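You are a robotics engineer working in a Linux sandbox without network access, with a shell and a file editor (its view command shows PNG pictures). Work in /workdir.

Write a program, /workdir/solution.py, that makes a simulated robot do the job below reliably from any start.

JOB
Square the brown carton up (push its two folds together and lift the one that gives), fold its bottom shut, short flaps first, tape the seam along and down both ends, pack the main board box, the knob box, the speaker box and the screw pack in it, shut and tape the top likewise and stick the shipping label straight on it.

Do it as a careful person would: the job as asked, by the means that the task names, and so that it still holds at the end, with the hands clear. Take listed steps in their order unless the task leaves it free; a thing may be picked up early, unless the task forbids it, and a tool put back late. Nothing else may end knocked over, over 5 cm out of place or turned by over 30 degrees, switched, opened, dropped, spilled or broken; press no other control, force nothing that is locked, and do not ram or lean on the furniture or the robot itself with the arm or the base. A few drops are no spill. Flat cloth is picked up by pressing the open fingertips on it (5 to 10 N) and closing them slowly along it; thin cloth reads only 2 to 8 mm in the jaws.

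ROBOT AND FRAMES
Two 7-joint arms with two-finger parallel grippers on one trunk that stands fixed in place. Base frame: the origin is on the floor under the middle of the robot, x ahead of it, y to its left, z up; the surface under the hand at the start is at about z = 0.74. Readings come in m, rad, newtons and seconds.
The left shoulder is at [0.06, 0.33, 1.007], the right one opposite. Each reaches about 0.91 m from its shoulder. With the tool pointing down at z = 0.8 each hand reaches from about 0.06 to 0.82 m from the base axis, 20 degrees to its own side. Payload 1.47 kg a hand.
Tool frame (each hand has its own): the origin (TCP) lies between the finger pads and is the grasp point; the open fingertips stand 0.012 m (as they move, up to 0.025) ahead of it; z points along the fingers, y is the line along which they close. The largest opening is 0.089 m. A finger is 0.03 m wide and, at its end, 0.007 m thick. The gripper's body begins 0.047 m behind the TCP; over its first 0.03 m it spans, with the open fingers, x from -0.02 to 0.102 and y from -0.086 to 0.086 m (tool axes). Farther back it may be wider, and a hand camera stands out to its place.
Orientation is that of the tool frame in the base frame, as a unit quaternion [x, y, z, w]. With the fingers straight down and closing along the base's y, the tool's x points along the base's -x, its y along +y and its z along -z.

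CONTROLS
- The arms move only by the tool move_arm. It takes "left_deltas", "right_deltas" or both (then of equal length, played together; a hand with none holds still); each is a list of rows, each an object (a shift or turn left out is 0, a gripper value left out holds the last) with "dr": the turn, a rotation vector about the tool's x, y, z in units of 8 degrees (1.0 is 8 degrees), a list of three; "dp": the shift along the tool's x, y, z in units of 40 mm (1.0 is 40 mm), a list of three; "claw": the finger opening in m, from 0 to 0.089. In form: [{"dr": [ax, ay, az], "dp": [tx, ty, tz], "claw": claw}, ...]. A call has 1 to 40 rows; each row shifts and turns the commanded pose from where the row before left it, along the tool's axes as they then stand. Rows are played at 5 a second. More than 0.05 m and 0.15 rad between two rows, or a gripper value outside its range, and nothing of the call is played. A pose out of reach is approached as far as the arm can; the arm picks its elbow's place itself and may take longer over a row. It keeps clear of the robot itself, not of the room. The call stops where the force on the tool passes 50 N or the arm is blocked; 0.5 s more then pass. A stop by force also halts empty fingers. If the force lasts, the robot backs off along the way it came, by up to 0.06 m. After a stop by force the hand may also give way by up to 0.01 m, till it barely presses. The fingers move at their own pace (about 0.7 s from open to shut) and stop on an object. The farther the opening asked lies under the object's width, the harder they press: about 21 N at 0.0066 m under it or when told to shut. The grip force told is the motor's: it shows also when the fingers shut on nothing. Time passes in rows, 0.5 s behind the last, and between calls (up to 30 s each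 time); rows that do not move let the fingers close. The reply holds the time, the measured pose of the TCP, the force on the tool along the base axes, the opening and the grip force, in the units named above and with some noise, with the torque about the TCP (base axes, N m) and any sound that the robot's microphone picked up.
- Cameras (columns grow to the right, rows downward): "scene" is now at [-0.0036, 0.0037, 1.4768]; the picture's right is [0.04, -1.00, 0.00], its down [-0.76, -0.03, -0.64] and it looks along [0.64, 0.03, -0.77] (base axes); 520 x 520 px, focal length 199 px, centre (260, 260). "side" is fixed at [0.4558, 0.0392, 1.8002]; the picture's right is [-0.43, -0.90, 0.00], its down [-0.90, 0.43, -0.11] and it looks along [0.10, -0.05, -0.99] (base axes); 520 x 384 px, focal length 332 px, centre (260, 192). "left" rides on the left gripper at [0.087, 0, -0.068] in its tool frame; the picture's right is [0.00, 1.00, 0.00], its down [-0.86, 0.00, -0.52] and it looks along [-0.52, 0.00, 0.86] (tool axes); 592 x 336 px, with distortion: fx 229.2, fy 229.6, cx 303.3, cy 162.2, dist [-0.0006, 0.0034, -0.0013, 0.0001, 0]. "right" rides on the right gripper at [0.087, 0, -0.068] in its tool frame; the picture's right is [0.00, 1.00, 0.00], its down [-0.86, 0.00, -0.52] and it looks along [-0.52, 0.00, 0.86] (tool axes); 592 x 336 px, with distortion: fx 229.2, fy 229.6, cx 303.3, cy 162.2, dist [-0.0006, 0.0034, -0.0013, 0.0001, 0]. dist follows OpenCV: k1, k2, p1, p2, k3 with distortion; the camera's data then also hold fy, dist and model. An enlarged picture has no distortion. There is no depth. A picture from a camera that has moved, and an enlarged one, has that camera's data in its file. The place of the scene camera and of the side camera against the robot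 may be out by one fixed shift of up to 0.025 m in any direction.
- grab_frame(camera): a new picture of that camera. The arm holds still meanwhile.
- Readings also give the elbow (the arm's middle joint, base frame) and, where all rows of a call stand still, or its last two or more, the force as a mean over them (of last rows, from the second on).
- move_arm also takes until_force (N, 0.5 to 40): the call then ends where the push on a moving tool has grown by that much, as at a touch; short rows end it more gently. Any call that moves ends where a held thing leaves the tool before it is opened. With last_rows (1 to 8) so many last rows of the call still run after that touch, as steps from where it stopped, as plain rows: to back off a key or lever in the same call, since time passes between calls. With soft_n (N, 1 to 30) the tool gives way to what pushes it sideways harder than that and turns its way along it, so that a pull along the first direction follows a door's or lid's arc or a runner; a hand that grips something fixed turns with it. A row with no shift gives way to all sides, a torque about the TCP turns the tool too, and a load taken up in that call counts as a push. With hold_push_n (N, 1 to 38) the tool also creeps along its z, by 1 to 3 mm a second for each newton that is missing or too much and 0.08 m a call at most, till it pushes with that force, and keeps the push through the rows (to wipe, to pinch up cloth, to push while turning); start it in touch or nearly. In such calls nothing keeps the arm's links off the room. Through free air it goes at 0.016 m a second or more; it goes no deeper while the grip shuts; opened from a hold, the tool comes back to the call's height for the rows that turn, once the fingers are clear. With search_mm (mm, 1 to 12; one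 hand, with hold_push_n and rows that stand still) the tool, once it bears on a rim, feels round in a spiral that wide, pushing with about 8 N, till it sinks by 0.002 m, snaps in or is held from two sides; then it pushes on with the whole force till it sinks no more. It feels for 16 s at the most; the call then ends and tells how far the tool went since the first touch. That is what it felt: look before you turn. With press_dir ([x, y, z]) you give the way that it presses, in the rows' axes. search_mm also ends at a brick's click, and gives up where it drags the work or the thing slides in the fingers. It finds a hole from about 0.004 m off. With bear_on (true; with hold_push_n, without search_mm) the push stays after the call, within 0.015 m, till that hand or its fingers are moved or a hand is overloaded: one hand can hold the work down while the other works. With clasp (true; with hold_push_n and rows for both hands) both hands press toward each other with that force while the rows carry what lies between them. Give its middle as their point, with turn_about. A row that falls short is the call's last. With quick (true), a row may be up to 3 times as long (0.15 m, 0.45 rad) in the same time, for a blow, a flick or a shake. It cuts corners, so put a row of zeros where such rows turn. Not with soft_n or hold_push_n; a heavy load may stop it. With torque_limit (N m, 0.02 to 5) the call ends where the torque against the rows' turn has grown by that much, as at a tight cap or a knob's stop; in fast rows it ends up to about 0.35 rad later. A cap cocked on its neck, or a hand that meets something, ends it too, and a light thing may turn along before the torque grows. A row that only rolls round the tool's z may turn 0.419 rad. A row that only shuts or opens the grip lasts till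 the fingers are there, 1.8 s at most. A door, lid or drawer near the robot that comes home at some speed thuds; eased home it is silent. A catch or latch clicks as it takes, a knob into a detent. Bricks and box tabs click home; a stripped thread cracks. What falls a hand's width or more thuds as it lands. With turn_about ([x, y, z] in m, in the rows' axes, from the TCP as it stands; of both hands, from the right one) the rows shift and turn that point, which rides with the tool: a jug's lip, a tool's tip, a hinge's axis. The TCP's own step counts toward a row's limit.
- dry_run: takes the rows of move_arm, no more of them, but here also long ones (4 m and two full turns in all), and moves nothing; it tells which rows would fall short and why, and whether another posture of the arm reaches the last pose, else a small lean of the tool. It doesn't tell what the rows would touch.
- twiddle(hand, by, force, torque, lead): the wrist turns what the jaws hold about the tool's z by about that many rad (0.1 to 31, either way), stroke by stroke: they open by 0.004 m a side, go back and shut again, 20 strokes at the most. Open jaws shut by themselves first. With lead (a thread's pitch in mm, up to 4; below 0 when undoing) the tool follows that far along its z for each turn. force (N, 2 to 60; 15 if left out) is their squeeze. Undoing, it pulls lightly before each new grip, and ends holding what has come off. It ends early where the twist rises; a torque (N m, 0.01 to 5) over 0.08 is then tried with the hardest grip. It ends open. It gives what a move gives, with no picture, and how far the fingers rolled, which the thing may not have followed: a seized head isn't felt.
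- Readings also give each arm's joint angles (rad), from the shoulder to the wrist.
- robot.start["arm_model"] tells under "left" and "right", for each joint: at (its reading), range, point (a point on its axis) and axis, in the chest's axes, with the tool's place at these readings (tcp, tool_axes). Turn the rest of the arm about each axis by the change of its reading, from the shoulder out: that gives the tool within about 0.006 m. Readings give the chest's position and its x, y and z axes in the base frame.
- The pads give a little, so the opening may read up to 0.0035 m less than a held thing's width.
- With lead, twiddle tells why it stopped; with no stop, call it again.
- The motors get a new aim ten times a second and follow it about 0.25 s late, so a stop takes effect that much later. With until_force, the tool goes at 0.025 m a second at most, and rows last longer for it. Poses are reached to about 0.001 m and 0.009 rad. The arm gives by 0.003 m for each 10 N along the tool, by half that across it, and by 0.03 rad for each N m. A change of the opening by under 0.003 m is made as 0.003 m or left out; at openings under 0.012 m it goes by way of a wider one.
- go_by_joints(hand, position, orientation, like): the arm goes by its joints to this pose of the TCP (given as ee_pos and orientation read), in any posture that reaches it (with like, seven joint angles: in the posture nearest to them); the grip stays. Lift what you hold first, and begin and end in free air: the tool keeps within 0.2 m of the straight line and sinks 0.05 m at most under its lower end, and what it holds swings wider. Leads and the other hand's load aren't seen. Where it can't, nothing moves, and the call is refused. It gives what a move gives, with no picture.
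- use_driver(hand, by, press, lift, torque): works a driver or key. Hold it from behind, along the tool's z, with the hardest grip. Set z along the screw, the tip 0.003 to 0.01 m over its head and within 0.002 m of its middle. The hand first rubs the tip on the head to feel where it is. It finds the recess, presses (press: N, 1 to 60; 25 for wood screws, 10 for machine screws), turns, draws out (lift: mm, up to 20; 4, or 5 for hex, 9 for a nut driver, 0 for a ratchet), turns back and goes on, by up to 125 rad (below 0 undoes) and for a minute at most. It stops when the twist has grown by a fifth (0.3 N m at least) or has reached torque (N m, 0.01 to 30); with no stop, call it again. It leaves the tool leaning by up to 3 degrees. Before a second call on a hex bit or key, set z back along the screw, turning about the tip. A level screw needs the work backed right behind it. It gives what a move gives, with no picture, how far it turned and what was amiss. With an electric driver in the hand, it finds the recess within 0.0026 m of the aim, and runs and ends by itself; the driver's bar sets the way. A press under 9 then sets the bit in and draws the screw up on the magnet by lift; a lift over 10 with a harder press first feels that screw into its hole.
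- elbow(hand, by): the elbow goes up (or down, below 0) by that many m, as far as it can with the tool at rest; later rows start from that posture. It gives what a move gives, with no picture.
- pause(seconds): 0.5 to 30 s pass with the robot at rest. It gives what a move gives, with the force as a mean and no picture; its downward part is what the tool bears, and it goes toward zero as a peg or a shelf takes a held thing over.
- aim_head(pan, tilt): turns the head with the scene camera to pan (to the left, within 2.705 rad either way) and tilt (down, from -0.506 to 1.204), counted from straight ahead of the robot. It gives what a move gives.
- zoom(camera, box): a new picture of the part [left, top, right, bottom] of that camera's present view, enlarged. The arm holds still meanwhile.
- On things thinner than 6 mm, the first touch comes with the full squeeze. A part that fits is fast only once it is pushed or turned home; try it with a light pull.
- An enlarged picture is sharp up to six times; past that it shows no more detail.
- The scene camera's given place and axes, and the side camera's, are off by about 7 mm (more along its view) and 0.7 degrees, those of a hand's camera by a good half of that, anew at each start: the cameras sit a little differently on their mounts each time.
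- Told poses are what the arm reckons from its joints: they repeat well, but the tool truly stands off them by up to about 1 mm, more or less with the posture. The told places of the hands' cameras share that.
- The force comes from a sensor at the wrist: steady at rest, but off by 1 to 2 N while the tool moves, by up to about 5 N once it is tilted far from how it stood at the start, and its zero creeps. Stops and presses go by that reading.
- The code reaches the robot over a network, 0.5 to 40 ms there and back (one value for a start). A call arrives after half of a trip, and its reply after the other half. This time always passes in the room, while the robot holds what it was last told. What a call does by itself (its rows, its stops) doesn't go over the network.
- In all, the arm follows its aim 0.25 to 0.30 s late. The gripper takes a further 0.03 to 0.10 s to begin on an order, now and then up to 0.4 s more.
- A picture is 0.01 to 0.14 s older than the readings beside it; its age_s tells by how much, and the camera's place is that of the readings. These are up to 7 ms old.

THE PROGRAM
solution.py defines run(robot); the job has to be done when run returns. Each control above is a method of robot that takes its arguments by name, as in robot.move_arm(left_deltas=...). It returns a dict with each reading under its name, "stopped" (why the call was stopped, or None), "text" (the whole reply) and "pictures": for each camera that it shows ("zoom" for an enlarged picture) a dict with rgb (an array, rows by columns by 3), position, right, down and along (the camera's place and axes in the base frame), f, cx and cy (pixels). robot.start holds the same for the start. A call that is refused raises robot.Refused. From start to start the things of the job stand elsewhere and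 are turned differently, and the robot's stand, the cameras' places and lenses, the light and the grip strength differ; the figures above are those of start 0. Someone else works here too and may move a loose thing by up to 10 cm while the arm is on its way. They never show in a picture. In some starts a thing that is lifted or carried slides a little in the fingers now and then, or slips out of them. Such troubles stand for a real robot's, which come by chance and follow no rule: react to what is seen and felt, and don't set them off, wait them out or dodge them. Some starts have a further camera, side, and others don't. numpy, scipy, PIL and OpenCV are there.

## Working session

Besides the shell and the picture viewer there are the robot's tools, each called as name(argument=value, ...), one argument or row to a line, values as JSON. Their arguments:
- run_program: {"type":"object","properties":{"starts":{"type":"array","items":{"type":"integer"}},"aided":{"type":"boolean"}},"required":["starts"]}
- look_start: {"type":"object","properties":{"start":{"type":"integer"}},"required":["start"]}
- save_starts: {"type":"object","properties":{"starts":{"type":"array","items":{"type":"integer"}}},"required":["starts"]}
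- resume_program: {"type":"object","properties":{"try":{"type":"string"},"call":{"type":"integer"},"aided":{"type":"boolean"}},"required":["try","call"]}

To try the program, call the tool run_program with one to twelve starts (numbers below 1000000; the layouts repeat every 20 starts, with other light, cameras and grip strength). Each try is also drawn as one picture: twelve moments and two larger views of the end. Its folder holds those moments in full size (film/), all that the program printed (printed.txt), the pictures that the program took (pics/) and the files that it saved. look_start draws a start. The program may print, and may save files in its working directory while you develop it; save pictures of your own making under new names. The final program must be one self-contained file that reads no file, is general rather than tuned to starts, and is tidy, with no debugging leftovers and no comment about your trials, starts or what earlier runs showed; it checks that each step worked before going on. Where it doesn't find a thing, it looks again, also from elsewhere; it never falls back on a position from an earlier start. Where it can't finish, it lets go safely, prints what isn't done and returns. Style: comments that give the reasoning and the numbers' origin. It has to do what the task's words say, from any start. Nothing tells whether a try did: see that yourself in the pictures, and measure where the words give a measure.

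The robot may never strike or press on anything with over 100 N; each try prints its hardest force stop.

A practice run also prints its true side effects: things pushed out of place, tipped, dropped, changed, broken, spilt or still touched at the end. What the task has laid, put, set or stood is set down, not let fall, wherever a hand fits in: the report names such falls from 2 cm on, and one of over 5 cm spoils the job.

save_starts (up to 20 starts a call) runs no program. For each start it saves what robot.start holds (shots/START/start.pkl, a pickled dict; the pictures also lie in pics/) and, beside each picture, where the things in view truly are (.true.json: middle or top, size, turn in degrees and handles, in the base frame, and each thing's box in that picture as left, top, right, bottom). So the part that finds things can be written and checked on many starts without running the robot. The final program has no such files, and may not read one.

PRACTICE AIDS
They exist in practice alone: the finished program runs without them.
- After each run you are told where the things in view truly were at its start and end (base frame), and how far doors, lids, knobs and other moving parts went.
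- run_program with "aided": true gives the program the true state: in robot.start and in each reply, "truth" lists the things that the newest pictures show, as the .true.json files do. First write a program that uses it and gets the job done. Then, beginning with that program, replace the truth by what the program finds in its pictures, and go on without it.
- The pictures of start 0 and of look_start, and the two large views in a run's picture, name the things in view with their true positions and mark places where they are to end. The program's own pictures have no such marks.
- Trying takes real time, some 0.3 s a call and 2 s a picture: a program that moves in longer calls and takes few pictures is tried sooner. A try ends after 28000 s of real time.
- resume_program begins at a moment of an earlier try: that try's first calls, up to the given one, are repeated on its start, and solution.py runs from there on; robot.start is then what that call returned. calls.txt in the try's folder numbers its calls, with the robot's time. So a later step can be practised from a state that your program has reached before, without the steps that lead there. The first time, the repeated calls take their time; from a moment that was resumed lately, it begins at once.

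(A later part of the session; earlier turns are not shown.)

```bash
cd /workdir/src; cat p3.py p4.py
```

```text
# ---------------------------------------------------------------- things

# A colour is log(R/B), 2 log(G/sqrt(RB)) and a little of log brightness, each less the table's.
# Shade, exposure and a camera's colour cast drop out of the first two.
BROWN, ORANGE, BLUE = vec(0.74, 0.06, 0), vec(1.35, 0.26, 0), vec(-0.6, -0.03, 0)
WHITE, PINK, GREEN, YELLOW = vec(0.24, -0.05, 0), vec(0.47, -0.61, 0), vec(-0.08, 0.92, 0), vec(1.7, 1.04, 0)
PAPER, DARK = vec(0.19, -0.02, 0.05), vec(0.1, -0.05, -0.13)

# How far a fit may go from its first guess: shifts along x, y and z, turns about them, and leans of y and z toward x.
ON_TABLE = vec(0.05, 0.05, 0, 0, 0, 0.5, 0, 0)
IN_HAND = vec(0.01, 0.003, 0.01, 0.01, 0.1, 0.02, 0, 0)
FLOATING, SKEWED, LEANING = (ON_TABLE + np.eye(8)[i] * spread for i, spread in ((2, 0.05), (6, 0.03), (7, 0.5)))


def box(x, y, z):
    """The corners of a box; a single number stands for plus and minus that."""
    return block(*[(-v, v) if np.isscalar(v) else v for v in (x, y, z)])


def drum(x, y, radius, z):
    return np.array([vec(x, y, level) + radius * heading(a) for a in range(0, 360, 15) for level in z])


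class Shape(NamedTuple):
    """What a thing looks like, in its own frame, whose origin is on the table."""
    colour: np.ndarray
    parts: tuple            # convex parts whose common outline is looked for
    period: float = 180     # it looks the same when turned by this
    vague: tuple = ()       # parts of uncertain place that may hide some of that outline
    bulk: tuple = ()        # parts of other colours, which only count as obstacles
    ground: np.ndarray = vec(0, 0, 0)    # the colour that it is seen against
    give: np.ndarray = ON_TABLE

    @property
    def size(self):
        return np.ptp(np.vstack(self.parts), axis=0)

    def solids(self, spot):
        ends = [(part.min(0), part.max(0)) for part in self.parts + self.vague + self.bulk]
        return [Solid(Spot(*spot.pose.carries((low + high) / 2)[:2], spot.yaw), (*(high - low)[:2], high[2]))
                for low, high in ends]


# Sizes are measured on the things. An item's long side is its x.
ITEMS = {'main board box': Shape(PINK, (box(0.0525, 0.026, (0, 0.026)),)),
         'knob box': Shape(WHITE, (box(0.039, 0.021, (0, 0.028)),)),
         'speaker box': Shape(GREEN, (box(0.023, 0.023, (0, 0.03)),), 90),
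         'screw pack': Shape(YELLOW, (drum(0, 0, 0.023, (0, 0.033)),), 15)}


def on_its_side(shape):
    _, width, height = shape.size
    return Shape(shape.colour, (shape.parts[0][:, (0, 2, 1)] + (0, -height / 2, width / 2),))


# The tape gun lies on its side. Its x runs from the handle to the roller, along the handle's middle.
GUN = Shape(BLUE, (box((-0.15, -0.025), 0.0102, (0.0145, 0.0435)), drum(0.037, 0.027, 0.0357, (0.0545,))), 360,
            bulk=(drum(0.037, 0.027, 0.0535, (0, 0.057)), box((0.03, 0.154), (-0.048, 0.005), (0, 0.058))))
ROLLER = vec(0.1415, -0.036, 0.029)    # the middle of its roller, which is 0.012 in radius

# Plate up, it rests tilted onto its handle's end, and the plate hides the front of the handle and most of the hub.
FLIP = Pose(vec(-0.002, 0, 0.056), rot(Y, -4) @ rot(X, 180))
HUB = drum(0.037, 0.027, 0.0357, (0.003,))
FLIPPED = Shape(BLUE, (FLIP.carries(box((-0.15, -0.04), 0.0102, (0.0145, 0.0435))), FLIP.carries(HUB[HUB[:, 1] > 0.04])), 360,
                vague=(FLIP.carries(box((-0.037, 0.08), (-0.015, 0.041), (0,))),), bulk=tuple(map(FLIP.carries, GUN.bulk)))

# The ways in which a thing may lie after a fall.
FALLEN = {'gun': (GUN, FLIPPED), **{name: (shape, on_its_side(shape)) for name, shape in ITEMS.items()}}

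# The label lies on the feeder and stands out over its front; x points from its front to its back.
LABEL = Shape(PAPER, (box(0.057, 0.046, (0.075,)),), 360, bulk=(box((-0.033, 0.085), 0.06, (0, 0.075)),), ground=DARK)

# The leaflet leans back from its lower edge. Only its lower part is seen against the table.
SLOPE = 0.51
LEAFLET = Shape(WHITE, (np.vstack([box((SLOPE * z,), 0.21, (z,)) for z in (0, 0.118)]),), 360,
                vague=(np.vstack([box((SLOPE * z,), 0.21, (z,)) for z in (0.108, 0.265)]),
                       box((0.01, 0.193), 0.21, (0, 0.003))))

# The carton's x runs along its long walls. LONG and WIDE are half its outside, WALL is its height.
LONG, WIDE, WALL, FLAP = 0.119, 0.0935, 0.096, 0.092
END = WALL / 2 + FLAP
# The rim's height over the table: standing on the top flaps, and on the shut bottom. FLOOR is the floor's inside.
UPENDED, UPRIGHT, FLOOR = 0.187, 0.098, 0.008

# Flat, its origin is the middle of the long wall that lies on the table, and the fold at -x is a little raised.
FLAT = Shape(BROWN, (box(0.113, END, (0, 0.003)), box((-0.293, -0.067), END, (0.0105, 0.0135)),
                     np.vstack([box((0.113,), END - 0.004, (0.0065,)), box((-0.063,), END - 0.004, (0.0135,))]),
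                     np.vstack([box((-0.117,), END - 0.004, (0,)), box((-0.293,), END - 0.004, (0.007,))]),
                     np.vstack([box((0.115,), WALL / 2, (0, 0.0065)), box((-0.295,), WALL / 2, (0.007, 0.0135))])), 360)
TUBE = Shape(BROWN, (box(LONG - 0.004, END, (0, 2 * WIDE)), box(LONG, END - 0.008, (0.004, 2 * WIDE - 0.004))),
             give=LEANING)


STUCK_LABEL = Shape(PAPER, (box(0.057, 0.046, (UPRIGHT + 0.002,)),), ground=BROWN)


def standing(rim, shut=False):
    """The carton with its rim so high over the table."""
    flaps = () if shut else (box(LONG + 0.004, WIDE + 0.004, (rim + 0.004, rim + FLAP)),)
    walls = (box(LONG - 0.004, WIDE, (0.001, rim + 0.003 * shut)), box(LONG, WIDE - 0.004, (0.008, rim - 0.002)))
    return Shape(BROWN, walls, vague=flaps, give=SKEWED)


# ---------------------------------------------------------------- seeing

def moved(pose, by):
    lean = np.array([[1, by[6], math.sin(by[7])], [0, 1, 0], [0, 0, math.cos(by[7])]]) if len(by) > 6 else np.eye(3)
    return Pose(pose.carries(by[:3]), pose.R @ Rotation.from_rotvec(by[3:6]).as_matrix() @ lean)


def spot_of(pose):
    return Spot(*pose.p[:2], math.degrees(math.atan2(pose.R[1, 0], pose.R[0, 0])))


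def sample(image, uv):
    return cv2.remap(image, np.float32(uv - 0.5), None, cv2.INTER_LINEAR, borderMode=cv2.BORDER_REPLICATE)


class Edges(NamedTuple):
    """Points on a thing's outline, and where the picture shows its edge beside each."""
    local: np.ndarray
    normals: np.ndarray
    seen: np.ndarray
    sharp: np.ndarray

    def misfit(self, view, pose):
        return ((view.project(pose.carries(self.local)) - self.seen) * self.normals).sum(1)


class View:
    """A picture without distortion. The camera's axes are right, down and along."""

    def __init__(self, picture):
        self.told = self.camera = Pose(vec(*picture['position']),
                                       np.column_stack([picture[k] for k in ('right', 'down', 'along')]))
        self.f, self.centre = picture['f'], vec(picture['cx'], picture['cy'])
        self.size = vec(*picture['rgb'].shape[1::-1])
        r, g, b = np.log(cv2.GaussianBlur(np.float32(picture['rgb']), (0, 0), 0.7) + 4).transpose(2, 0, 1)
        self.colours = np.dstack([r - b, 2 * g - r - b, 0.05 * (r + g + b)])

    def project(self, points):
        local = (points - self.camera.p) @ self.camera.R
        return self.centre + self.f * local[..., :2] / np.maximum(local[..., 2:], 0.01)

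    def onto(self, uv, z):
        """Where the rays through these pixels meet the level z."""
        rays = np.hstack([(uv - self.centre) / self.f, np.ones((len(uv), 1))]) @ self.camera.R.T
        return self.camera.p + rays * (z - self.camera.p[2]) / rays[:, 2:]

    def shows(self, uv):
        return ((uv > 4) & (uv < self.size - 4)).all(-1)

    def scale(self, point):
        """Pixels to a metre, at this point."""
        return self.f / np.linalg.norm(point - self.camera.p)

    def likeness(self, colour, ground=vec(0, 0, 0)):
        apart = np.linalg.norm((self.colours - colour)[..., :2], axis=2)
        return np.float32(np.clip(1.15 - apart / np.linalg.norm(colour - ground), 0, 1))

    def depth(self, shape, point):
        """How far each pixel's colour lies along the way from the ground's to the thing's, with print closed over."""
        way, width = shape.colour - shape.ground, 2 * int(0.003 * self.scale(point)) + 1
        depth = np.float32(np.clip((self.colours - shape.ground) @ way / (way @ way), -0.1, 1.15))
        return cv2.morphologyEx(depth, cv2.MORPH_CLOSE, np.ones((width, width)))

    def outline(self, shape, pose):
        """Points every few pixels along the visible outline, in the thing's frame, with their outward normals."""
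        hulls = []
        for part in shape.parts + shape.vague:
            uv = self.project(pose.carries(part))
            order = cv2.convexHull(np.float32(uv), returnPoints=False)[:, 0]
            sides = np.roll(uv[order], -1, 0) - uv[order]
            lengths = np.linalg.norm(sides, axis=1)
            hulls.append((part[order], uv[order], sides[:, ::-1] * (1, -1) / lengths[:, None], lengths))
        local, normals = [], []
        for corners, _, outward, lengths in hulls[:len(shape.parts)]:
            for a, b, normal, count in zip(corners, np.roll(corners, -1, 0), outward, np.minimum(lengths // 5 + 1, 60)):
                local += [a + (b - a) * (k + 0.5) / count for k in range(int(count))]
                normals += [normal] * int(count)
        local, normals = np.array(local), np.array(normals)
        beside = self.project(pose.carries(local)) + 0.5 * normals
        free = self.shows(beside)
        for _, corners, outward, _ in hulls:
            free &= ((beside[:, None] - corners) * outward).sum(2).max(1) > 0
        return local[free], normals[free]

    def edges(self, shape, pose, reach, depth):
        """Looks across the outline, by reach either way, for the step from the thing's colour to the ground's."""
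        local, normals = self.outline(shape, pose)
        if len(local) < 10:
            return None
        uv, span = self.project(pose.carries(local)), max(reach * self.scale(pose.p), 3)
        across = np.arange(-span - 3, span + 3, 0.25)
        profiles = sample(depth, uv[:, None] + across[:, None] * normals[:, None])
        slope = np.arange(-12, 13) * np.exp(-(np.arange(-12, 13) / 7) ** 2)
        steps = cv2.filter2D(profiles, -1, -2 * slope[None] / abs(slope).sum())
        best = (steps * (1 - 0.5 * abs(across) / span) * (abs(across) <= span)).argmax(1)
        return Edges(local, normals, uv + across[best, None] * normals, steps[np.arange(len(best)), best] > 0.2)

    def fit(self, shape, guess):
        """Moves the outline onto the picture's edges. Returns the pose and the share of the outline borne out."""
        depth, give, by = self.depth(shape, guess.p), shape.give, np.zeros(8)
        for reach in np.geomspace(min(shape.size[:2].min() / 3, 0.04), 0.003, 5):
            edges = self.edges(shape, moved(guess, by * give), reach, depth)
            if edges is None:
                return guess, 0
            slack = max(reach * self.scale(guess.p) / 4, 0.7)
            by = least_squares(lambda t: np.append(edges.misfit(self, moved(guess, t * give)) * edges.sharp / slack, t),
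                               by, loss='cauchy', max_nfev=12).x
        pose = moved(guess, by * give)
        near = abs(edges.misfit(self, pose)) < max(0.0025 * self.scale(pose.p), 1.5)
        inside = sample(self.likeness(shape.colour, shape.ground), (edges.seen - 2 * edges.normals)[None])[0]
        return pose, np.mean(near & edges.sharp & (inside > 0.35))

    def search(self, shape, around, radius, yaws, allowed=lambda spot: True):
        """The best fit within radius of around. Fits start where a stencil of the outline best matches the colour."""
        cell, level = shape.size[:2].min() / 12, TABLE + np.vstack(shape.parts)[:, 2].mean()
        rim = int(np.linalg.norm(np.vstack(shape.parts), axis=1).max() / cell) + 4
        steps = np.arange(-int(radius / cell) - rim, int(radius / cell) + rim + 1) * cell
        grid = np.dstack([*np.meshgrid(around[0] + steps, around[1] + steps), np.full((len(steps),) * 2, level)])
        uv = self.project(grid)
        alike = self.likeness(shape.colour, shape.ground) * self.depth(shape, Spot(*around).pose.p).clip(0, 1)
        plan = sample(alike, uv) * self.shows(uv)
        matches = []
        for yaw in yaws:
            stencil = np.zeros((2 * rim + 1,) * 2, np.float32)
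            for part in shape.parts + shape.vague:
                shadow = self.onto(self.project(Spot(*around[:2], yaw).pose.carries(part)), level)[:, :2] - vec(*around[:2])
                cv2.fillConvexPoly(stencil, cv2.convexHull(np.int32(np.round(shadow / cell + rim))), 1)
            border = cv2.dilate(stencil, np.ones((5, 5))) - stencil
            matches.append(cv2.matchTemplate(np.float32(plan), stencil / stencil.sum() - border / border.sum(), cv2.TM_CCORR))
        matches, fits = np.array(matches), [(None, 0)]
        for _ in range(6):
            turn, row, column = np.unravel_index(matches.argmax(), matches.shape)
            if matches[turn, row, column] < 0.1:
                break
            matches[:, max(row - 5, 0):row + 6, max(column - 5, 0):column + 6] = 0
            pose, share = self.fit(shape, Spot(*grid[row + rim, column + rim, :2], yaws[turn]).pose)
            if allowed(spot_of(pose)):
                fits.append((pose, share))
        return max(fits, key=lambda fit: fit[1])

    def table_colour(self):
        """The table fills a good third of the work area, and but for the gun's handle nothing there is bluer."""
        uv = self.project(block(np.arange(0.45, 0.7, 0.01), np.arange(-0.6, 0.35, 0.01), (TABLE,)))
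        colours = sample(self.colours, uv[None, self.shows(uv)])[0]
        ranked = colours[colours[:, 0].argsort()]
        return np.median(ranked[len(ranked) // 10:len(ranked) // 3], 0)


def calibrate(views, guess):
    """Finds how each camera sits on its mount from (camera, view) pairs of the flat carton.

    A hand camera's errors change sides when the hand is turned round, so the views together fix the carton's
    place; the carton in turn fixes the scene camera. The spreads are those stated for the cameras."""
    cameras = ('scene',) + HANDS
    spread = np.concatenate([[0.02] * 3, [0.01] * 3] + [[0.003] * 3, [0.005] * 3] * 2 + [ON_TABLE])

    def place(t):
        mounts = dict(zip(cameras, (t * spread)[:18].reshape(3, 6)))
        for camera, view in views:
            view.camera = moved(view.told, mounts[camera])
        return mounts, moved(guess, (t * spread)[18:])

    # Each view is first fitted alone, so that its edges are the right ones whatever its camera's error.
    sights = []
    for _, view in views:
        pose = view.fit(FLAT._replace(give=vec(0.01, 0.01, 0.02, 0.02, 0.02, 0.02, 0, 0)), view.fit(FLAT, guess)[0])[0]
        sights.append((view, view.edges(FLAT, pose, 0.003, view.depth(FLAT, pose.p))))
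    if any(edges is None for _, edges in sights):
        return None, None, 1

    def misfits(t):
        pose = place(t)[1]
        return np.concatenate([edges.misfit(view, pose)[edges.sharp] / view.scale(pose.p) for view, edges in sights])

    t = np.zeros(len(spread))
    for slack in (0.01, 0.002):
        t = least_squares(lambda t: np.append(misfits(t) / slack, t), t, loss='soft_l1').x
    return (*place(t), np.median(abs(misfits(t))))

class Scene:
    """Takes the pictures, and keeps where the things were last seen."""

    def __init__(self, bot):
        self.bot, self.shapes, self.spots = bot, {}, {}
        self.whole = {hand: View(bot.last['pictures'][hand]) for hand in HANDS}
        self.rides = {hand: bot.pose(hand).inverse().then(self.whole[hand].told) for hand in HANDS}
        self.mounts = {camera: np.zeros(6) for camera in ('scene',) + HANDS}
        self.tints = {}      # the table's colour in each camera
        self.table = None    # the table's outline
        self.fallen = set()

    def note(self, name, shape, spot):
        self.shapes[name], self.spots[name], self.bot.solids[name] = shape, spot, shape.solids(spot)
        return spot

    def view(self, camera, points):
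        """An enlarged picture of these points."""
        whole = self.whole[camera]
        if camera in HANDS:
            self.bot.call('pause', seconds=0.5)    # a picture is older than the readings, so the hand has to rest
            whole.camera = self.bot.pose(camera).then(self.rides[camera])
        uv = whole.project(points)
        half = whole.size / 2 * np.clip((np.ptp(uv, axis=0) / whole.size).max(), 1 / 6, 0.98)
        middle = np.clip((uv.min(0) + uv.max(0)) / 2, half, whole.size - half)
        corners = np.append(middle - half, middle + half).clip(0, np.tile(whole.size, 2))
        view = View(self.bot.call('zoom', camera=camera, box=corners.tolist())['pictures']['zoom'])
        view.camera = moved(view.told, self.mounts[camera])
        if camera not in self.tints:
            self.tints[camera] = view.table_colour()
        view.colours -= self.tints[camera]
        return view

    def view_of(self, shape, around, radius, camera='scene'):
        return self.view(camera, np.vstack([Spot(*around).pose.carries(np.vstack(shape.parts)) + corner
                                            for corner in box(radius + 0.015, radius + 0.015, (0,))]))

    def margin(self, point):
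        """How far inside the table's edge a point lies."""
        return cv2.pointPolygonTest(self.table, (float(point[0]), float(point[1])), True)

    def look(self, name, shape, around, radius, camera='scene', turn=180):
        """Looks for a thing within radius and turn of around. Returns its pose, or None."""
        def allowed(spot):
            inside = name not in ('carton', 'leaflet') and clearance(spot.pose.p + Z * 0.02, self.bot.obstacles(name, *ITEMS)) < 0
            return self.margin(spot) > -0.02 and not inside and abs(wrapped(spot.yaw - around.yaw, shape.period)) < turn + 10

        def search(shape):
            most = min(turn, shape.period / 2)
            return *view.search(shape, around, radius, around.yaw + np.arange(-most, most + 1, 10), allowed), shape

        view = self.view_of(shape, around, radius, camera)
        pose, share, shape = max(map(search, FALLEN[name] if name in self.fallen else [shape]), key=lambda fit: fit[1])
        if share < 0.6:
            return None
        if radius > 2 * shape.size.max():    # it was small in that picture
            return self.look(name, shape, spot_of(pose), 0.02, camera, 20)
        spot = spot_of(pose)
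        self.note(name, shape, spot._replace(yaw=around.yaw + wrapped(spot.yaw - around.yaw, shape.period)))
        return pose

    def overlook(self, hand, around, height=0.3):
        """Holds a hand's camera straight over a place, or as near to that as the arm reaches and the things allow."""
        arm, point = self.bot.arms[hand], vec(around[0], around[1], TABLE)
        for height in np.arange(height, 0.55, 0.02):
            eye = point + Z * height + arm.pull(point, 0.87 - height / 2)
            pose = Pose(eye, frame(point - eye, np.cross(point - arm.points[1], Z))).then(self.rides[hand].inverse())
            if gap(hand_outline(0.089), [pose], self.bot.obstacles()) > 0.03:
                break
        self.bot.reach(hand, pose)
        self.bot.grip(hand, 0.089)

    def locate(self, name, shape=None, around=None, radius=0.12, hands=HANDS, turn=180):
        """Finds a thing from the head; failing that with these hands out of the way, and then from above."""
        shape, around = shape or self.shapes[name], around or self.spots[name]
        pose = self.look(name, shape, around, radius, turn=turn)
        if pose is None and hands:
            self.bot.park(*hands)
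            pose = self.look(name, shape, around, radius + 0.1, turn=turn)
        if pose is not None and name in self.fallen:    # how it lies now is seen better from near by
            pose, around = None, self.spots[name]
        places = [(around.x, around.y), *block((0.45, 0.75), (0.25, -0.15, -0.55), (0,))]
        for place in places:
            hand = 'left' if place[1] > -0.1 else 'right'
            if pose is None and hand in set(hands) - set(self.bot.held) and math.dist(place[:2], around[:2]) < radius + 0.25:
                self.overlook(hand, place, 0.3 + shape.size[2] * 0.6)
                pose = self.look(name, shape, Spot(*place[:2], around.yaw), 0.25, hand, turn)
                self.bot.park(hand)
        expect(pose is not None, 'the %s is not to be seen' % name)
        self.fallen.discard(name)
        return pose

    def stands(self, name, distance=0.004, angle=2):
        """Whether a thing still stands where it was seen, though arms may hide half of it now."""
        shape, spot = self.shapes[name], self.spots[name]
        pose, share = self.view_of(shape, spot, 0.02).fit(shape, spot.pose)
        return share > 0.3 and spot_of(pose).matches(spot, distance, angle, shape.period)

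    def gun_has_slid(self):
        """Looks at the gun in the right hand. If its nose is off by more than the fit's error, notes how it lies now."""
        hold, hand, shape = self.bot.held['right'], self.bot.pose('right'), self.shapes['gun']._replace(give=IN_HAND)
        meant = hand.then(hold.grasp.inverse())
        pose, share = self.view('right', meant.carries(np.vstack(shape.parts))).fit(shape, meant)
        print('in hand', moved_by(meant.inverse().then(pose)), share, np.linalg.norm(pose.carries(ROLLER) - meant.carries(ROLLER)))
        slid = share > 0.5 and np.linalg.norm(pose.carries(ROLLER) - meant.carries(ROLLER)) > 0.008
        if slid:
            self.bot.held['right'] = hold._replace(grasp=pose.inverse().then(hand))
        return slid

    def survey(self):
        """Finds the table and all things on it, and calibrates the cameras."""
        bot = self.bot
        bot.call('aim_head', pan=0.0, tilt=0.95)
        bot.park(*HANDS)
        self.whole['scene'] = View(bot.call('grab_frame', camera='scene')['pictures']['scene'])
        self.trace_table()
        # The head's height is known only to some 3 cm. How far off the table the carton seems to lie corrects it.
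        pose = self.look('carton', FLAT._replace(give=FLOATING), Spot(0.5, -0.12, 90), 0.25, turn=50)
        if pose is not None:
            self.mounts['scene'][:3] -= (pose.p[2] - TABLE) * self.whole['scene'].told.R[2]
        self.locate('leaflet', LEAFLET, Spot(0.8, -0.15, 0), 0.25, (), turn=30)
        self.locate('carton', FLAT, Spot(0.5, -0.12, 90), 0.25, turn=50)
        self.calibrate()
        self.trace_table()
        self.locate('leaflet', hands=(), turn=10)
        self.locate('label', LABEL, Spot(0.68, 0.12, 0), 0.25, turn=50)
        self.locate('gun', GUN, Spot(0.58, -0.55, 0), 0.22)
        for name, shape in ITEMS.items():
            self.locate(name, shape, Spot(0.56, 0.1, 0), 0.33)

    def trace_table(self):
        """The table's outline is the hull of the large patches of its colour."""
        grid = block(np.arange(0.1, 1.2, 0.005), np.arange(-1, 0.7, 0.005), (TABLE,)).reshape(220, -1, 3)
        view = self.view('scene', box((0.25, 1), (-0.8, 0.5), (TABLE,)))
        uv = view.project(grid)
        alike = np.linalg.norm(cv2.blur(sample(view.colours, uv), (3, 3)) * (1, 1, 1.8), axis=2) < 0.1
        patches = cv2.morphologyEx(np.uint8(alike & view.shows(uv)), cv2.MORPH_OPEN, np.ones((5, 5)))
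        _, labels, stats, _ = cv2.connectedComponentsWithStats(patches)
        large = (stats[labels, cv2.CC_STAT_AREA] > 1000) & (labels > 0)
        expect(large.any(), 'the table is not to be seen')
        self.table = cv2.convexHull(np.float32(grid[large, :2]))

    def calibrate(self):
        """Each hand looks at the flat carton from both sides."""
        self.locate('carton', turn=20)
        spot, views = self.spots['carton'], []
        for hand in HANDS:
            for lean, x, back, height in ((31, -1, 0.1, 0.24), (0, 1, 0.08, 0.27)):
                local = Pose(vec(-0.09 + SIDE[hand] * 0.05, back, height), leaning(Y, lean, x * Y))
                pose = spot.pose.then(local)
                self.bot.reach(hand, pose.shifted(self.bot.arms[hand].pull(pose.p, 0.64)))
                views.append((hand, self.view_of(FLAT, spot, 0.03, hand)))
            self.bot.park(hand)
        expect(self.stands('carton'), 'the carton has been moved')
        views.append(('scene', self.view_of(FLAT, spot, 0.03)))
        mounts, pose, misfit = calibrate(views, spot.pose)
        expect(misfit < 0.0005, 'the cameras do not agree')
        self.mounts = mounts
        self.note('carton', FLAT, spot_of(pose))
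```

```bash
cd /workdir/src; sed -n 1,420p p5.py
```

```text
# ---------------------------------------------------------------- hand poses at the carton

class Rim(NamedTuple):
    """A frame on the carton: m runs along the long walls, and h across them, to the right of m."""
    c: np.ndarray
    m: np.ndarray
    h: np.ndarray

    def at(self, m=0.0, h=0.0, z=0.0):
        return self.c + self.m * m + self.h * h + Z * z


def rim_of(spot, height):
    return Rim(vec(spot.x, spot.y, TABLE + height), heading(spot.yaw), heading(spot.yaw - 90))


def squeezing(rim, hand, angle, furthest=0):
    """Closed fingers on the flat carton's fold, when the end wall at the raised fold has come up by angle.

    The carton jams at its dead centre unless the fingers bear on the walls that do not turn: the left hand, which is the
    stop, on the lower one, and the right hand, leaning inward, on the upper one. Up to 32 degrees they squeeze with
    about 13 N. Then the right hand slips under its end wall and goes round that wall's hinge, and the left hand leans out
    of the way of the other end wall. Both draw the carton to the right, over the place that it has left."""
    def by_angle(*values):
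        return np.interp(angle, (32, 50, 88, 120), values)

    (c, s), slide = cs(angle), 0.073 * (1 - cs(max(angle, furthest))[0])
    if hand == 'left':
        m, z, lean = by_angle(0.107, 0.116, 0.116, 0.116), by_angle(0.0028, 0.006, 0.0105, 0.014), by_angle(12, 22, 38, 52)
    else:
        radius, lean = by_angle(0.171, 0.16, 0.16, 0.16), by_angle(-5, 35, 50, 50)
        m, z = -0.115 - radius * c, by_angle(-0.003, 0.002, 0.002, 0.002) + radius * s
    return placing((0, SIDE[hand] * 0.007, TIP), rim.at(m - slide, z=z), leaning(SIDE[hand] * rim.m, lean, rim.h))


def beside_fold(rim, hand):
    """Where a hand comes down before it squeezes, some 5 mm clear of the fold."""
    return squeezing(rim, hand, 2).shifted(rim.m * (0.016 if hand == 'left' else -0.019))


def folding(hinge, out, angle, lean, radius=0.068):
    """Closed fingers on the outside of a flap that is folded in by angle."""
    c, s = cs(angle)
    along, normal, R = Z * c - out * s, out * c + Z * s, leaning(out, lean, out)
    nearest = (box(0.015, 0.007, (0,)) @ R.T @ normal).min()
    return placing((0, 0, TIP), hinge + along * radius + normal * (0.002 - nearest), R)


def side_pinch(rim, angle):
    """The long flap at +h, folded in by angle and held by its side edge, which leaves the space over the carton free."""
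    c, s = cs(angle)
    along = Z * c - rim.h * s
    return Pose(rim.at(0.113, 0.091, -0.0015) + along * 0.068, frame(-rim.m * cs(65)[1] - along * cs(65)[0], -along))


def top_pinch(rim):
    """The upright long flap at -h, held from above."""
    return Pose(rim.at(h=-0.091, z=0.08), frame(-Z, -rim.m))


# The gun is held just behind its roll, where its weight twists the grip least.
GUN_GRASP, HANDLE = Pose(vec(-0.04, 0, 0.038), frame(-Z, X)), 0.021


def gun_grasps(shape):
    """Ways to hold the gun that will do for moving it. Plate up, it is held behind the plate."""
    for tilt in (0, 20, 35):
        point = vec(-0.04, 0, 0.014) if shape is GUN else vec(-0.058, 0, 0.011)
        yield placing((0, 0, 0.024), point + Z * 0.012 * cs(tilt)[1], leaning(-X, tilt, X))


def taping(rim, m, z, lean):
    """The gun with its roller's axis at m and z, and its handle leant from upright toward +m."""
    c, s = cs(lean)
    return placing(ROLLER, rim.at(m, z=z), np.column_stack([-Z * c - rim.m * s, Z * s - rim.m * c, -rim.h]))


def label_pinch(point, ahead, pitch):
    """Fingertips at point, one over and one under a label that runs on along ahead."""
    c, s = cs(pitch)
    return placing((0, 0, TIP), point, frame(ahead * c - Z * s, np.cross(ahead, Z)))


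BESIDE = 0.036    # the leaflet shows the label on top, to one side of the seam


def laying(rim):
    """The label droops, so it is lowered on an arc about the place for its far edge. Then the fingers draw out."""
    arc = [label_pinch(rim.at(-0.057 + 0.103 * cs(angle)[0], BESIDE, 0.0025 + 0.103 * cs(angle)[1]), -rim.m, pitch)
           for angle, pitch in ((36, 20), (28, 20), (20, 26), (13, 33), (8, 40))]
    return [arc[0].raised(0.04), *arc,
            arc[-1].shifted(rim.m * 0.036 + Z * 0.01), arc[-1].shifted(rim.m * 0.05 + rim.h * 0.15 + Z * 0.1)]


def rubbing(rim, m, h=BESIDE, z=0.028):
    return placing((0, 0, TIP), rim.at(m, h, z), leaning(unit(-rim.h - rim.m), 25, -rim.h))


def grasps(shape, tilts):
    """Ways to hold an item across its width, as the tool's poses in its frame. The fingers end 4 mm over the table."""
    alongs = (0, -0.012, 0.012) if shape.size[0] > 0.06 else (0,)
    for tilt in tilts:
        for turn in np.arange(0, 360, max(shape.period, 30)):
            for along in alongs:
                point = heading(turn) * along + Z * (0.015 + 0.012 * abs(cs(tilt)[1]))
                yield placing((0, 0, 0.012), point, leaning(heading(turn), tilt, heading(turn)))


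# The hand fits only into the middle of the carton, its camera along the seam. So each item goes in there, at this
# m and h, and the long ones are then pushed aside to the last h. That puts all four side by side on the floor.
SLOTS = {'main board box': (-0.051, -0.008, -0.058), 'knob box': (0.051, -0.008, -0.063),
         'speaker box': (-0.036, 0.011, None), 'screw pack': (0.036, 0.011, None)}
INSIDE, OVER = vec(LONG, WIDE) - 0.004, 0.197    # lifted by OVER from the floor, an item passes over the flaps


# ---------------------------------------------------------------- the job

class Job:
    """Every step looks first and checks last, and can be begun again after let_go."""

    def __init__(self, robot):
        self.bot = Bot(robot)
        self.scene = Scene(self.bot)
        self.height = UPENDED    # of the rim that is uppermost
        self.across = self.along = None       # the carton's two work spots
        self.gun_home = self.gun_rest = None  # where the gun was first taken, and where it waits meanwhile
        self.packed = set()

    def steps(self):
        closing = [('fold the short flaps of the %s in', self.fold_short_flaps),
                   ('fold one long flap of the %s in', self.fold_far_flap),
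                   ('turn the seam of the %s toward the robot', lambda: self.swing(self.along)),
                   ('fold the other long flap of the %s in', self.fold_last_flap),
                   ('tape the %s', self.tape)]
        return [('find the things', self.look_round),
                ('make room', self.make_room),
                ('square the carton up', self.square_up),
                ('stand it on its head', self.tip_up),
                *[(what % 'bottom', step) for what, step in closing],
                ('put the tape gun down', lambda: self.put_gun(self.gun_rest or self.gun_home)),
                ('turn the carton over', self.turn_over),
                *[('pack the ' + name, lambda name=name: self.pack(name)) for name in SLOTS],
                *[(what % 'top', step) for what, step in closing],
                ('put the tape gun back', lambda: self.put_gun(self.gun_home)),
                ('peel the label off', self.peel_label),
                ('lay the label on', self.lay_label),
                ('rub the label down', self.rub_label)]

    def look_round(self):
        """The work spots lie where both arms work well, far enough from the table's edge to carry the carton, and
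        far enough from the label feeder for the left hand to come down between them."""
        self.scene.survey()
        edge = next(x for x in np.arange(0.1, 0.6, 0.005) if self.scene.margin((x, -0.15)) > 0)
        feeder = self.scene.spots['label'].pose.carries(np.vstack(LABEL.parts + LABEL.bulk))
        x = max(0.5, edge + 0.11)
        self.across = Spot(max(0.47, edge + 0.075), -0.135, 90)
        self.along = Spot(x, max(min([-0.165, *feeder[feeder[:, 0] < x + 0.12, 1] - 0.275]), -0.2), 180)

    # ------------------------------------------------------------ taking and setting down

    def is_easy(self, hand, *paths):
        return all(self.bot.plan(hand, path)[1].min() < 2 for path in paths)

    def room(self, name, at, width):
        """How near the hand comes to other things when it goes down on this one."""
        return gap(hand_outline(width + 0.014), [at.backed(0.13), at], self.bot.obstacles(name))

    def take(self, hand, name, grasp, width, way=()):
        """Grips a thing on the table and lifts it, after a last look with the hand's camera."""
        bot, scene = self.bot, self.scene
        shape, spot = scene.shapes[name], scene.spots[name]
        bot.reach(hand, spot.pose.then(grasp).backed(0.13), spot.pose.then(grasp), *way)
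        bot.grip(hand, 0.089)
        bot.move(**{hand: spot.pose.then(grasp).backed(0.05)}, step=0.025)
        expect(scene.look(name, shape, spot, 0.02, hand, 10), 'the %s is not where it was' % name)
        if shape.period < 30:
            scene.note(name, shape, scene.spots[name]._replace(yaw=spot.yaw))
        expect(scene.spots[name].matches(spot, 0.012, 10), 'the %s has been moved' % name)
        at = scene.spots[name].pose.then(grasp)
        bot.sync(hand)
        bot.move(**{hand: at.backed(0.045)}, claw=width + 0.014, rest=3)
        bot.touch(hand, at, 6)
        expect(np.linalg.norm(bot.pose(hand).p - at.p) < 0.004, 'the fingers met something at the ' + name)
        expect(abs(bot.grip(hand, 0) - width) < 0.005, 'the fingers missed the ' + name)
        bot.held[hand] = Hold(name, grasp, width, np.vstack(shape.parts + shape.bulk))
        del bot.solids[name]
        if name == 'gun':
            self.gun_home = self.gun_home or scene.spots[name]
        swerve = max([0 * X] + [0.02 * heading(a) for a in range(0, 360, 45)],    # from under the label's overhang
                     key=lambda by: min(gap(bot.outline(hand), [at.raised(0.04).shifted(by)], bot.solids['label']), 0.008))
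        bot.move(**{hand: [at.raised(0.01), at.raised(0.035).shifted(swerve), at.raised(0.1).shifted(swerve)]}, step=0.015)

    def set_down(self, hand, spot, floor=0.0, over=0.1, slowly=0.025, stack=0.015):
        """Lowers what the hand holds till it stands, no higher than stack over the floor, lets go and backs off."""
        bot, scene = self.bot, self.scene
        name, grasp, width, _ = bot.held[hand]
        at = spot.pose.raised(floor).then(grasp)
        bot.reach(hand, at.raised(over), at)
        bot.move(**{hand: at.raised(slowly)}, step=0.02, rest=1)
        bot.touch(hand, at.raised(-0.012), 4)
        if bot.pose(hand).p[2] - at.p[2] > stack:
            bot.move(**{hand: at.raised(over)}, step=0.02)
            raise Stuck('the %s came down on something' % name)
        del bot.held[hand]
        scene.note(name, scene.shapes[name], spot)
        bot.grip(hand, width + 0.01)
        bot.sync(hand)
        bot.leave(**{hand: Z * (0.032 if floor else over)})

    def gun_lies(self, spot):
        self.scene.locate('gun')
        return self.scene.shapes['gun'] is GUN and self.scene.spots['gun'].matches(spot, 0.025, 15)

    def put_gun(self, spot):
        if 'right' in self.bot.held or not self.gun_lies(spot):
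            self.move_gun(spot)

    def move_gun(self, goal):
        bot, scene = self.bot, self.scene

        def way(grasp):
            at, to = scene.spots['gun'].pose.then(grasp), goal.pose.then(grasp)
            return [at.backed(0.13), at, at.raised(0.1), to.raised(0.1), to]

        def cost(grasp):
            return max(bot.plan('right', way(grasp))[1].min(), 2) - 200 * min(self.room('gun', way(grasp)[1], HANDLE), 0.005)

        if 'right' not in bot.held:
            grasp = min(gun_grasps(scene.shapes['gun']), key=cost)
            print('cost', [cost(g) for g in gun_grasps(scene.shapes['gun'])], self.room('gun', way(grasp)[1], HANDLE))
            expect(self.room('gun', way(grasp)[1], HANDLE) > -0.005, 'there is no room for the hand at the gun')
            self.take('right', 'gun', grasp, HANDLE, way(grasp)[2:])
        scene.gun_has_slid()
        self.set_down('right', goal)
        if scene.shapes['gun'] is FLIPPED:
            self.turn_gun_over()
            self.set_down('right', goal)
        bot.park('right')
        expect(self.gun_lies(goal), 'the gun does not lie where it should')

    def turn_gun_over(self):
        """The right hand holds the gun up, nose down. The left one takes the handle's end and rolls it half a turn,
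        and the right one takes it back. This is done to the left of the carton, where the left arm reaches so high."""
        bot, scene = self.bot, self.scene
        grasp, left = next(gun_grasps(FLIPPED)), heading(75)
        hanging = [placing((-0.04, 0, 0.029), vec(self.across.x, 0.17, 1.11), frame(rot(Z, -turn) @ left, -Z))
                   for turn in (0, 90, 180)]
        ends = [gun.then(Pose(vec(-0.135, 0, 0.029), frame(X, Z))) for gun in hanging]
        before, after = hanging[0].then(FLIP.inverse()).then(grasp), hanging[-1].then(GUN_GRASP)
        beside = after.shifted(Z * 0.15 - Y * 0.5)
        way = [beside.then(Pose(0 * X, rot(Y, -45))), beside, after.raised(0.15)]
        self.take('right', 'gun', grasp, HANDLE, way + [before])
        bot.reach('right', *way, before)
        bot.move(right=way + [before])
        scene.gun_has_slid()
        bot.move(right=hanging[0].then(FLIP.inverse()).then(bot.held['right'].grasp), step=0.01)
        bot.reach('left', ends[0].shifted(left * 0.08), *ends)
        bot.grip('left', 0.06)
        bot.move(left=ends[0], step=0.01, rest=2)
        expect(abs(bot.grip('left', 0) - HANDLE) < 0.005, 'the left hand missed the gun')
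        hold = bot.held.pop('right')
        bot.held['left'] = hold._replace(grasp=FLIP.then(hanging[0].inverse()).then(ends[0]))
        bot.grip('right', 0.06)
        bot.move(right=after.backed(0.09), step=0.02)
        bot.move(left=ends[1:])
        bot.move(right=after, step=0.01, rest=2)
        expect(abs(bot.grip('right', 0) - HANDLE) < 0.005, 'the right hand missed the gun')
        del bot.held['left']
        bot.held['right'], scene.shapes['gun'] = Hold('gun', GUN_GRASP, HANDLE, np.vstack(GUN.parts + GUN.bulk)), GUN
        bot.grip('left', 0.06)
        bot.leave(left=left * 0.1)
        bot.park('left')
        bot.move(right=way[::-1])
        scene.gun_has_slid()

    def let_go(self, keep=()):
        """Puts back what the hands hold, and takes them out of the way."""
        bot, scene = self.bot, self.scene
        bot.sync(*HANDS)
        for hand in HANDS * 2:
            try:
                if hand not in bot.held and rows_between(bot.pose(hand), PARK[hand], 0.01, 0.05) > 1:
                    bot.grip(hand, min(bot.opening(hand) + 0.008, 0.089))
                    bot.leave(**{hand: -0.03 * bot.pose(hand).R[:, 2]})
                above = bot.pose(hand).raised(np.clip(TABLE + 0.3 - bot.pose(hand).p[2], 0, 0.22))
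                with suppress(Stuck):    # as far as the arm reaches
                    bot.move(**{hand: above}, step=0.03)
                bot.sync(hand)
                if hand in bot.held and bot.held[hand].name not in keep:
                    self.set_down(hand, scene.spots[bot.held[hand].name])
                bot.park(hand)
            except (Stuck, bot.robot.Refused) as trouble:
                print('The %s hand could not get clear: %s' % (hand, trouble))
                bot.sync(hand)
        while bot.lost:
            name, pose = bot.lost.popitem()
            scene.note(name, scene.shapes[name], spot_of(pose))
            scene.fallen.add(name)

    # ------------------------------------------------------------ making room

    def squeeze_room(self, hand, u, solids):
        """How near a hand comes to the solids when it squares the carton, working u off the fold's middle."""
        rim = rim_of(self.scene.spots['carton'], 0)
        rim = rim._replace(c=rim.at(h=u))
        first = beside_fold(rim, hand)
        return gap(hand_outline(0), [first.raised(0.1), first] + [squeezing(rim, hand, a) for a in range(10, 121, 10)], solids)

    def squeeze_place(self):
        solids = self.bot.obstacles('carton')
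        return max((0, -0.015, 0.015, -0.03, 0.03),
                   key=lambda u: min([0.012] + [self.squeeze_room(hand, u, solids) for hand in HANDS]))

    def hinders(self, shape, spot):
        """Whether a thing at this spot would be in the way of squaring the carton or of the work on it."""
        zone = Solid(Spot(self.along.x + 0.04, self.along.y, 0), (0.46, 0.36, 0.1))
        if zone.distance(spot.pose.carries(np.vstack(shape.parts + shape.bulk))).min() < 0:
            return True
        flat = self.scene.shapes['carton'] is FLAT
        return flat and min(self.squeeze_room(hand, self.squeeze_place(), shape.solids(spot)) for hand in HANDS) < 0.006

    def make_room(self):
        scene = self.scene
        scene.locate('carton', turn=45)
        for name in ITEMS:
            scene.locate(name)
            if self.hinders(scene.shapes[name], scene.spots[name]):
                self.move_aside(name)
        scene.locate('gun')
        spot = self.gun_home or scene.spots['gun']
        if self.hinders(scene.shapes['gun'], scene.spots['gun']):
            aside = [spot._replace(y=spot.y - dy) for dy in np.arange(0.03, 0.16, 0.01)]
            self.gun_rest = next((s for s in aside if not self.hinders(GUN, s._replace(y=s.y + 0.01))), aside[-1])
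            self.move_gun(self.gun_rest)

    def move_aside(self, name):
        """Sets an item on a free spot that the left hand reaches with ease."""
        shape, spot = self.scene.shapes[name], self.scene.spots[name]
        width = shape.size[1]
        others, corners = self.bot.obstacles(name), np.vstack(shape.parts)
        places = sorted(block(np.arange(0.3, 0.7, 0.02), np.arange(0.08, 0.42, 0.02), (0,)),
                        key=lambda p: math.dist(p[:2], (0.5, 0.2)))
        free = [s for p in places for s in (Spot(*p[:2], yaw) for yaw in (0, 90, 180, 270))
                if self.scene.margin(s) > shape.size[0] / 2 + 0.015 and gap(corners, [s.pose], others) > 0.03]
        free = [s for s in free[:60] if not self.hinders(shape, s)]
        rooms = [(self.room(name, spot.pose.then(g), width), g) for g in grasps(shape, (0, 15, -15, 28, -28, 40, -40))]
        for room, grasp in sorted(rooms, key=lambda pair: -min(pair[0], 0.004)):
            at = spot.pose.then(grasp)
            for hand in HANDS if room > -0.003 else ():
                if self.is_easy(hand, [at.backed(0.13), at]):
                    for target in free[:12]:
                        to = target.pose.then(grasp)
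                        if self.room(name, to, width) > 0.01 and self.is_easy(hand, [to.raised(0.1), to]):
                            self.take(hand, name, grasp, width)
                            self.set_down(hand, target)
                            self.bot.park(hand)
                            return
        raise Stuck('the %s cannot be taken' % name)

    # ------------------------------------------------------------ moving the carton

    def approach(self, **paths):
        """Brings the hands to the starts of their paths, and makes sure that the carton has not been moved meanwhile."""
        spot = self.scene.spots['carton']
        for hand, path in paths.items():
            self.bot.reach(hand, *path)
        if not self.scene.stands('carton'):
            self.bot.park(*paths)
            self.scene.locate('carton', turn=45)
            expect(self.scene.spots['carton'].matches(spot, 0.004, 2), 'the carton has been moved')
            for hand, path in paths.items():
                self.bot.reach(hand, *path)

    def see_carton(self, shut=False, hands=HANDS):
        self.scene.locate('carton', standing(self.height, shut), hands=hands, turn=45)
        return rim_of(self.scene.spots['carton'], self.height)

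    def square_up(self):
        if self.scene.shapes['carton'] is FLAT:
            self.make_room()
            self.push_folds()
        expect(abs(self.lean_of_tube()) < 8, 'the carton does not stay square')

    def lean_of_tube(self, around=None):
        tube = self.scene.locate('carton', TUBE, around, 0.05, (), 20)
        return math.degrees(math.asin(tube.R[:, 2] @ tube.R[:, 0]))

    def push_folds(self):
        """Pushes the folds together and lifts the one that gives.

        Card springs back by half at first and less the longer it is held, so the walls are held at 135 degrees
        till they stay square."""
        bot, spot, sunk = self.bot, self.scene.spots['carton'], {}
        middle = rim_of(spot, 0)
        rim = middle._replace(c=middle.at(h=self.squeeze_place()))

        def way(*angles):
            return {h: [squeezing(rim, h, angle).raised(sunk.get(h, 0)) for angle in angles] for h in HANDS}

        beside = {hand: beside_fold(rim, hand) for hand in HANDS}
        self.approach(**{h: [beside[h].raised(0.1), beside[h]] + path for h, path in way(32, 50, 88, 120).items()})
        bot.move(**{h: beside[h].raised(0.04) for h in HANDS}, claw=0, rest=3)
        for hand in HANDS:    # the folds are only 7 mm thick, so the table's height is felt
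            bot.touch(hand, beside[hand].raised(-0.01), 4)
            sunk[hand] = bot.pose(hand).p[2] - beside[hand].p[2] + (0.0004 if hand == 'left' else 0.002)
            print('sunk', hand, sunk[hand])
            expect(sunk[hand] < 0.0035, 'a finger did not get down beside the fold')
        bot.move(**{h: beside[h].raised(sunk[h]) for h in HANDS}, rest=3)
        zero = self.squeeze(rim.m)
        bot.move(**way(2), step=0.002, rest=3)
        bite = self.squeeze(rim.m) - zero
        bot.move(**way(5, 8, 12, 16, 20, 26, 32), step=0.003, rest=3)
        print('bite', bite, self.squeeze(rim.m) - zero)
        if not 6 < self.squeeze(rim.m) - zero < bite + 4:    # a carton that tilts in one piece presses back harder
            bot.move(**way(26, 20, 12, 2), step=0.005)
            bot.move(**beside, step=0.005)
            raise Stuck('the fold does not give')
        bot.move(**way(38, 44, *range(50, 121, 10)), step=0.006, turn=0.06)
        arc, hold = [squeezing(rim, 'right', angle, 120) for angle in range(120, 49, -10)], 10
```

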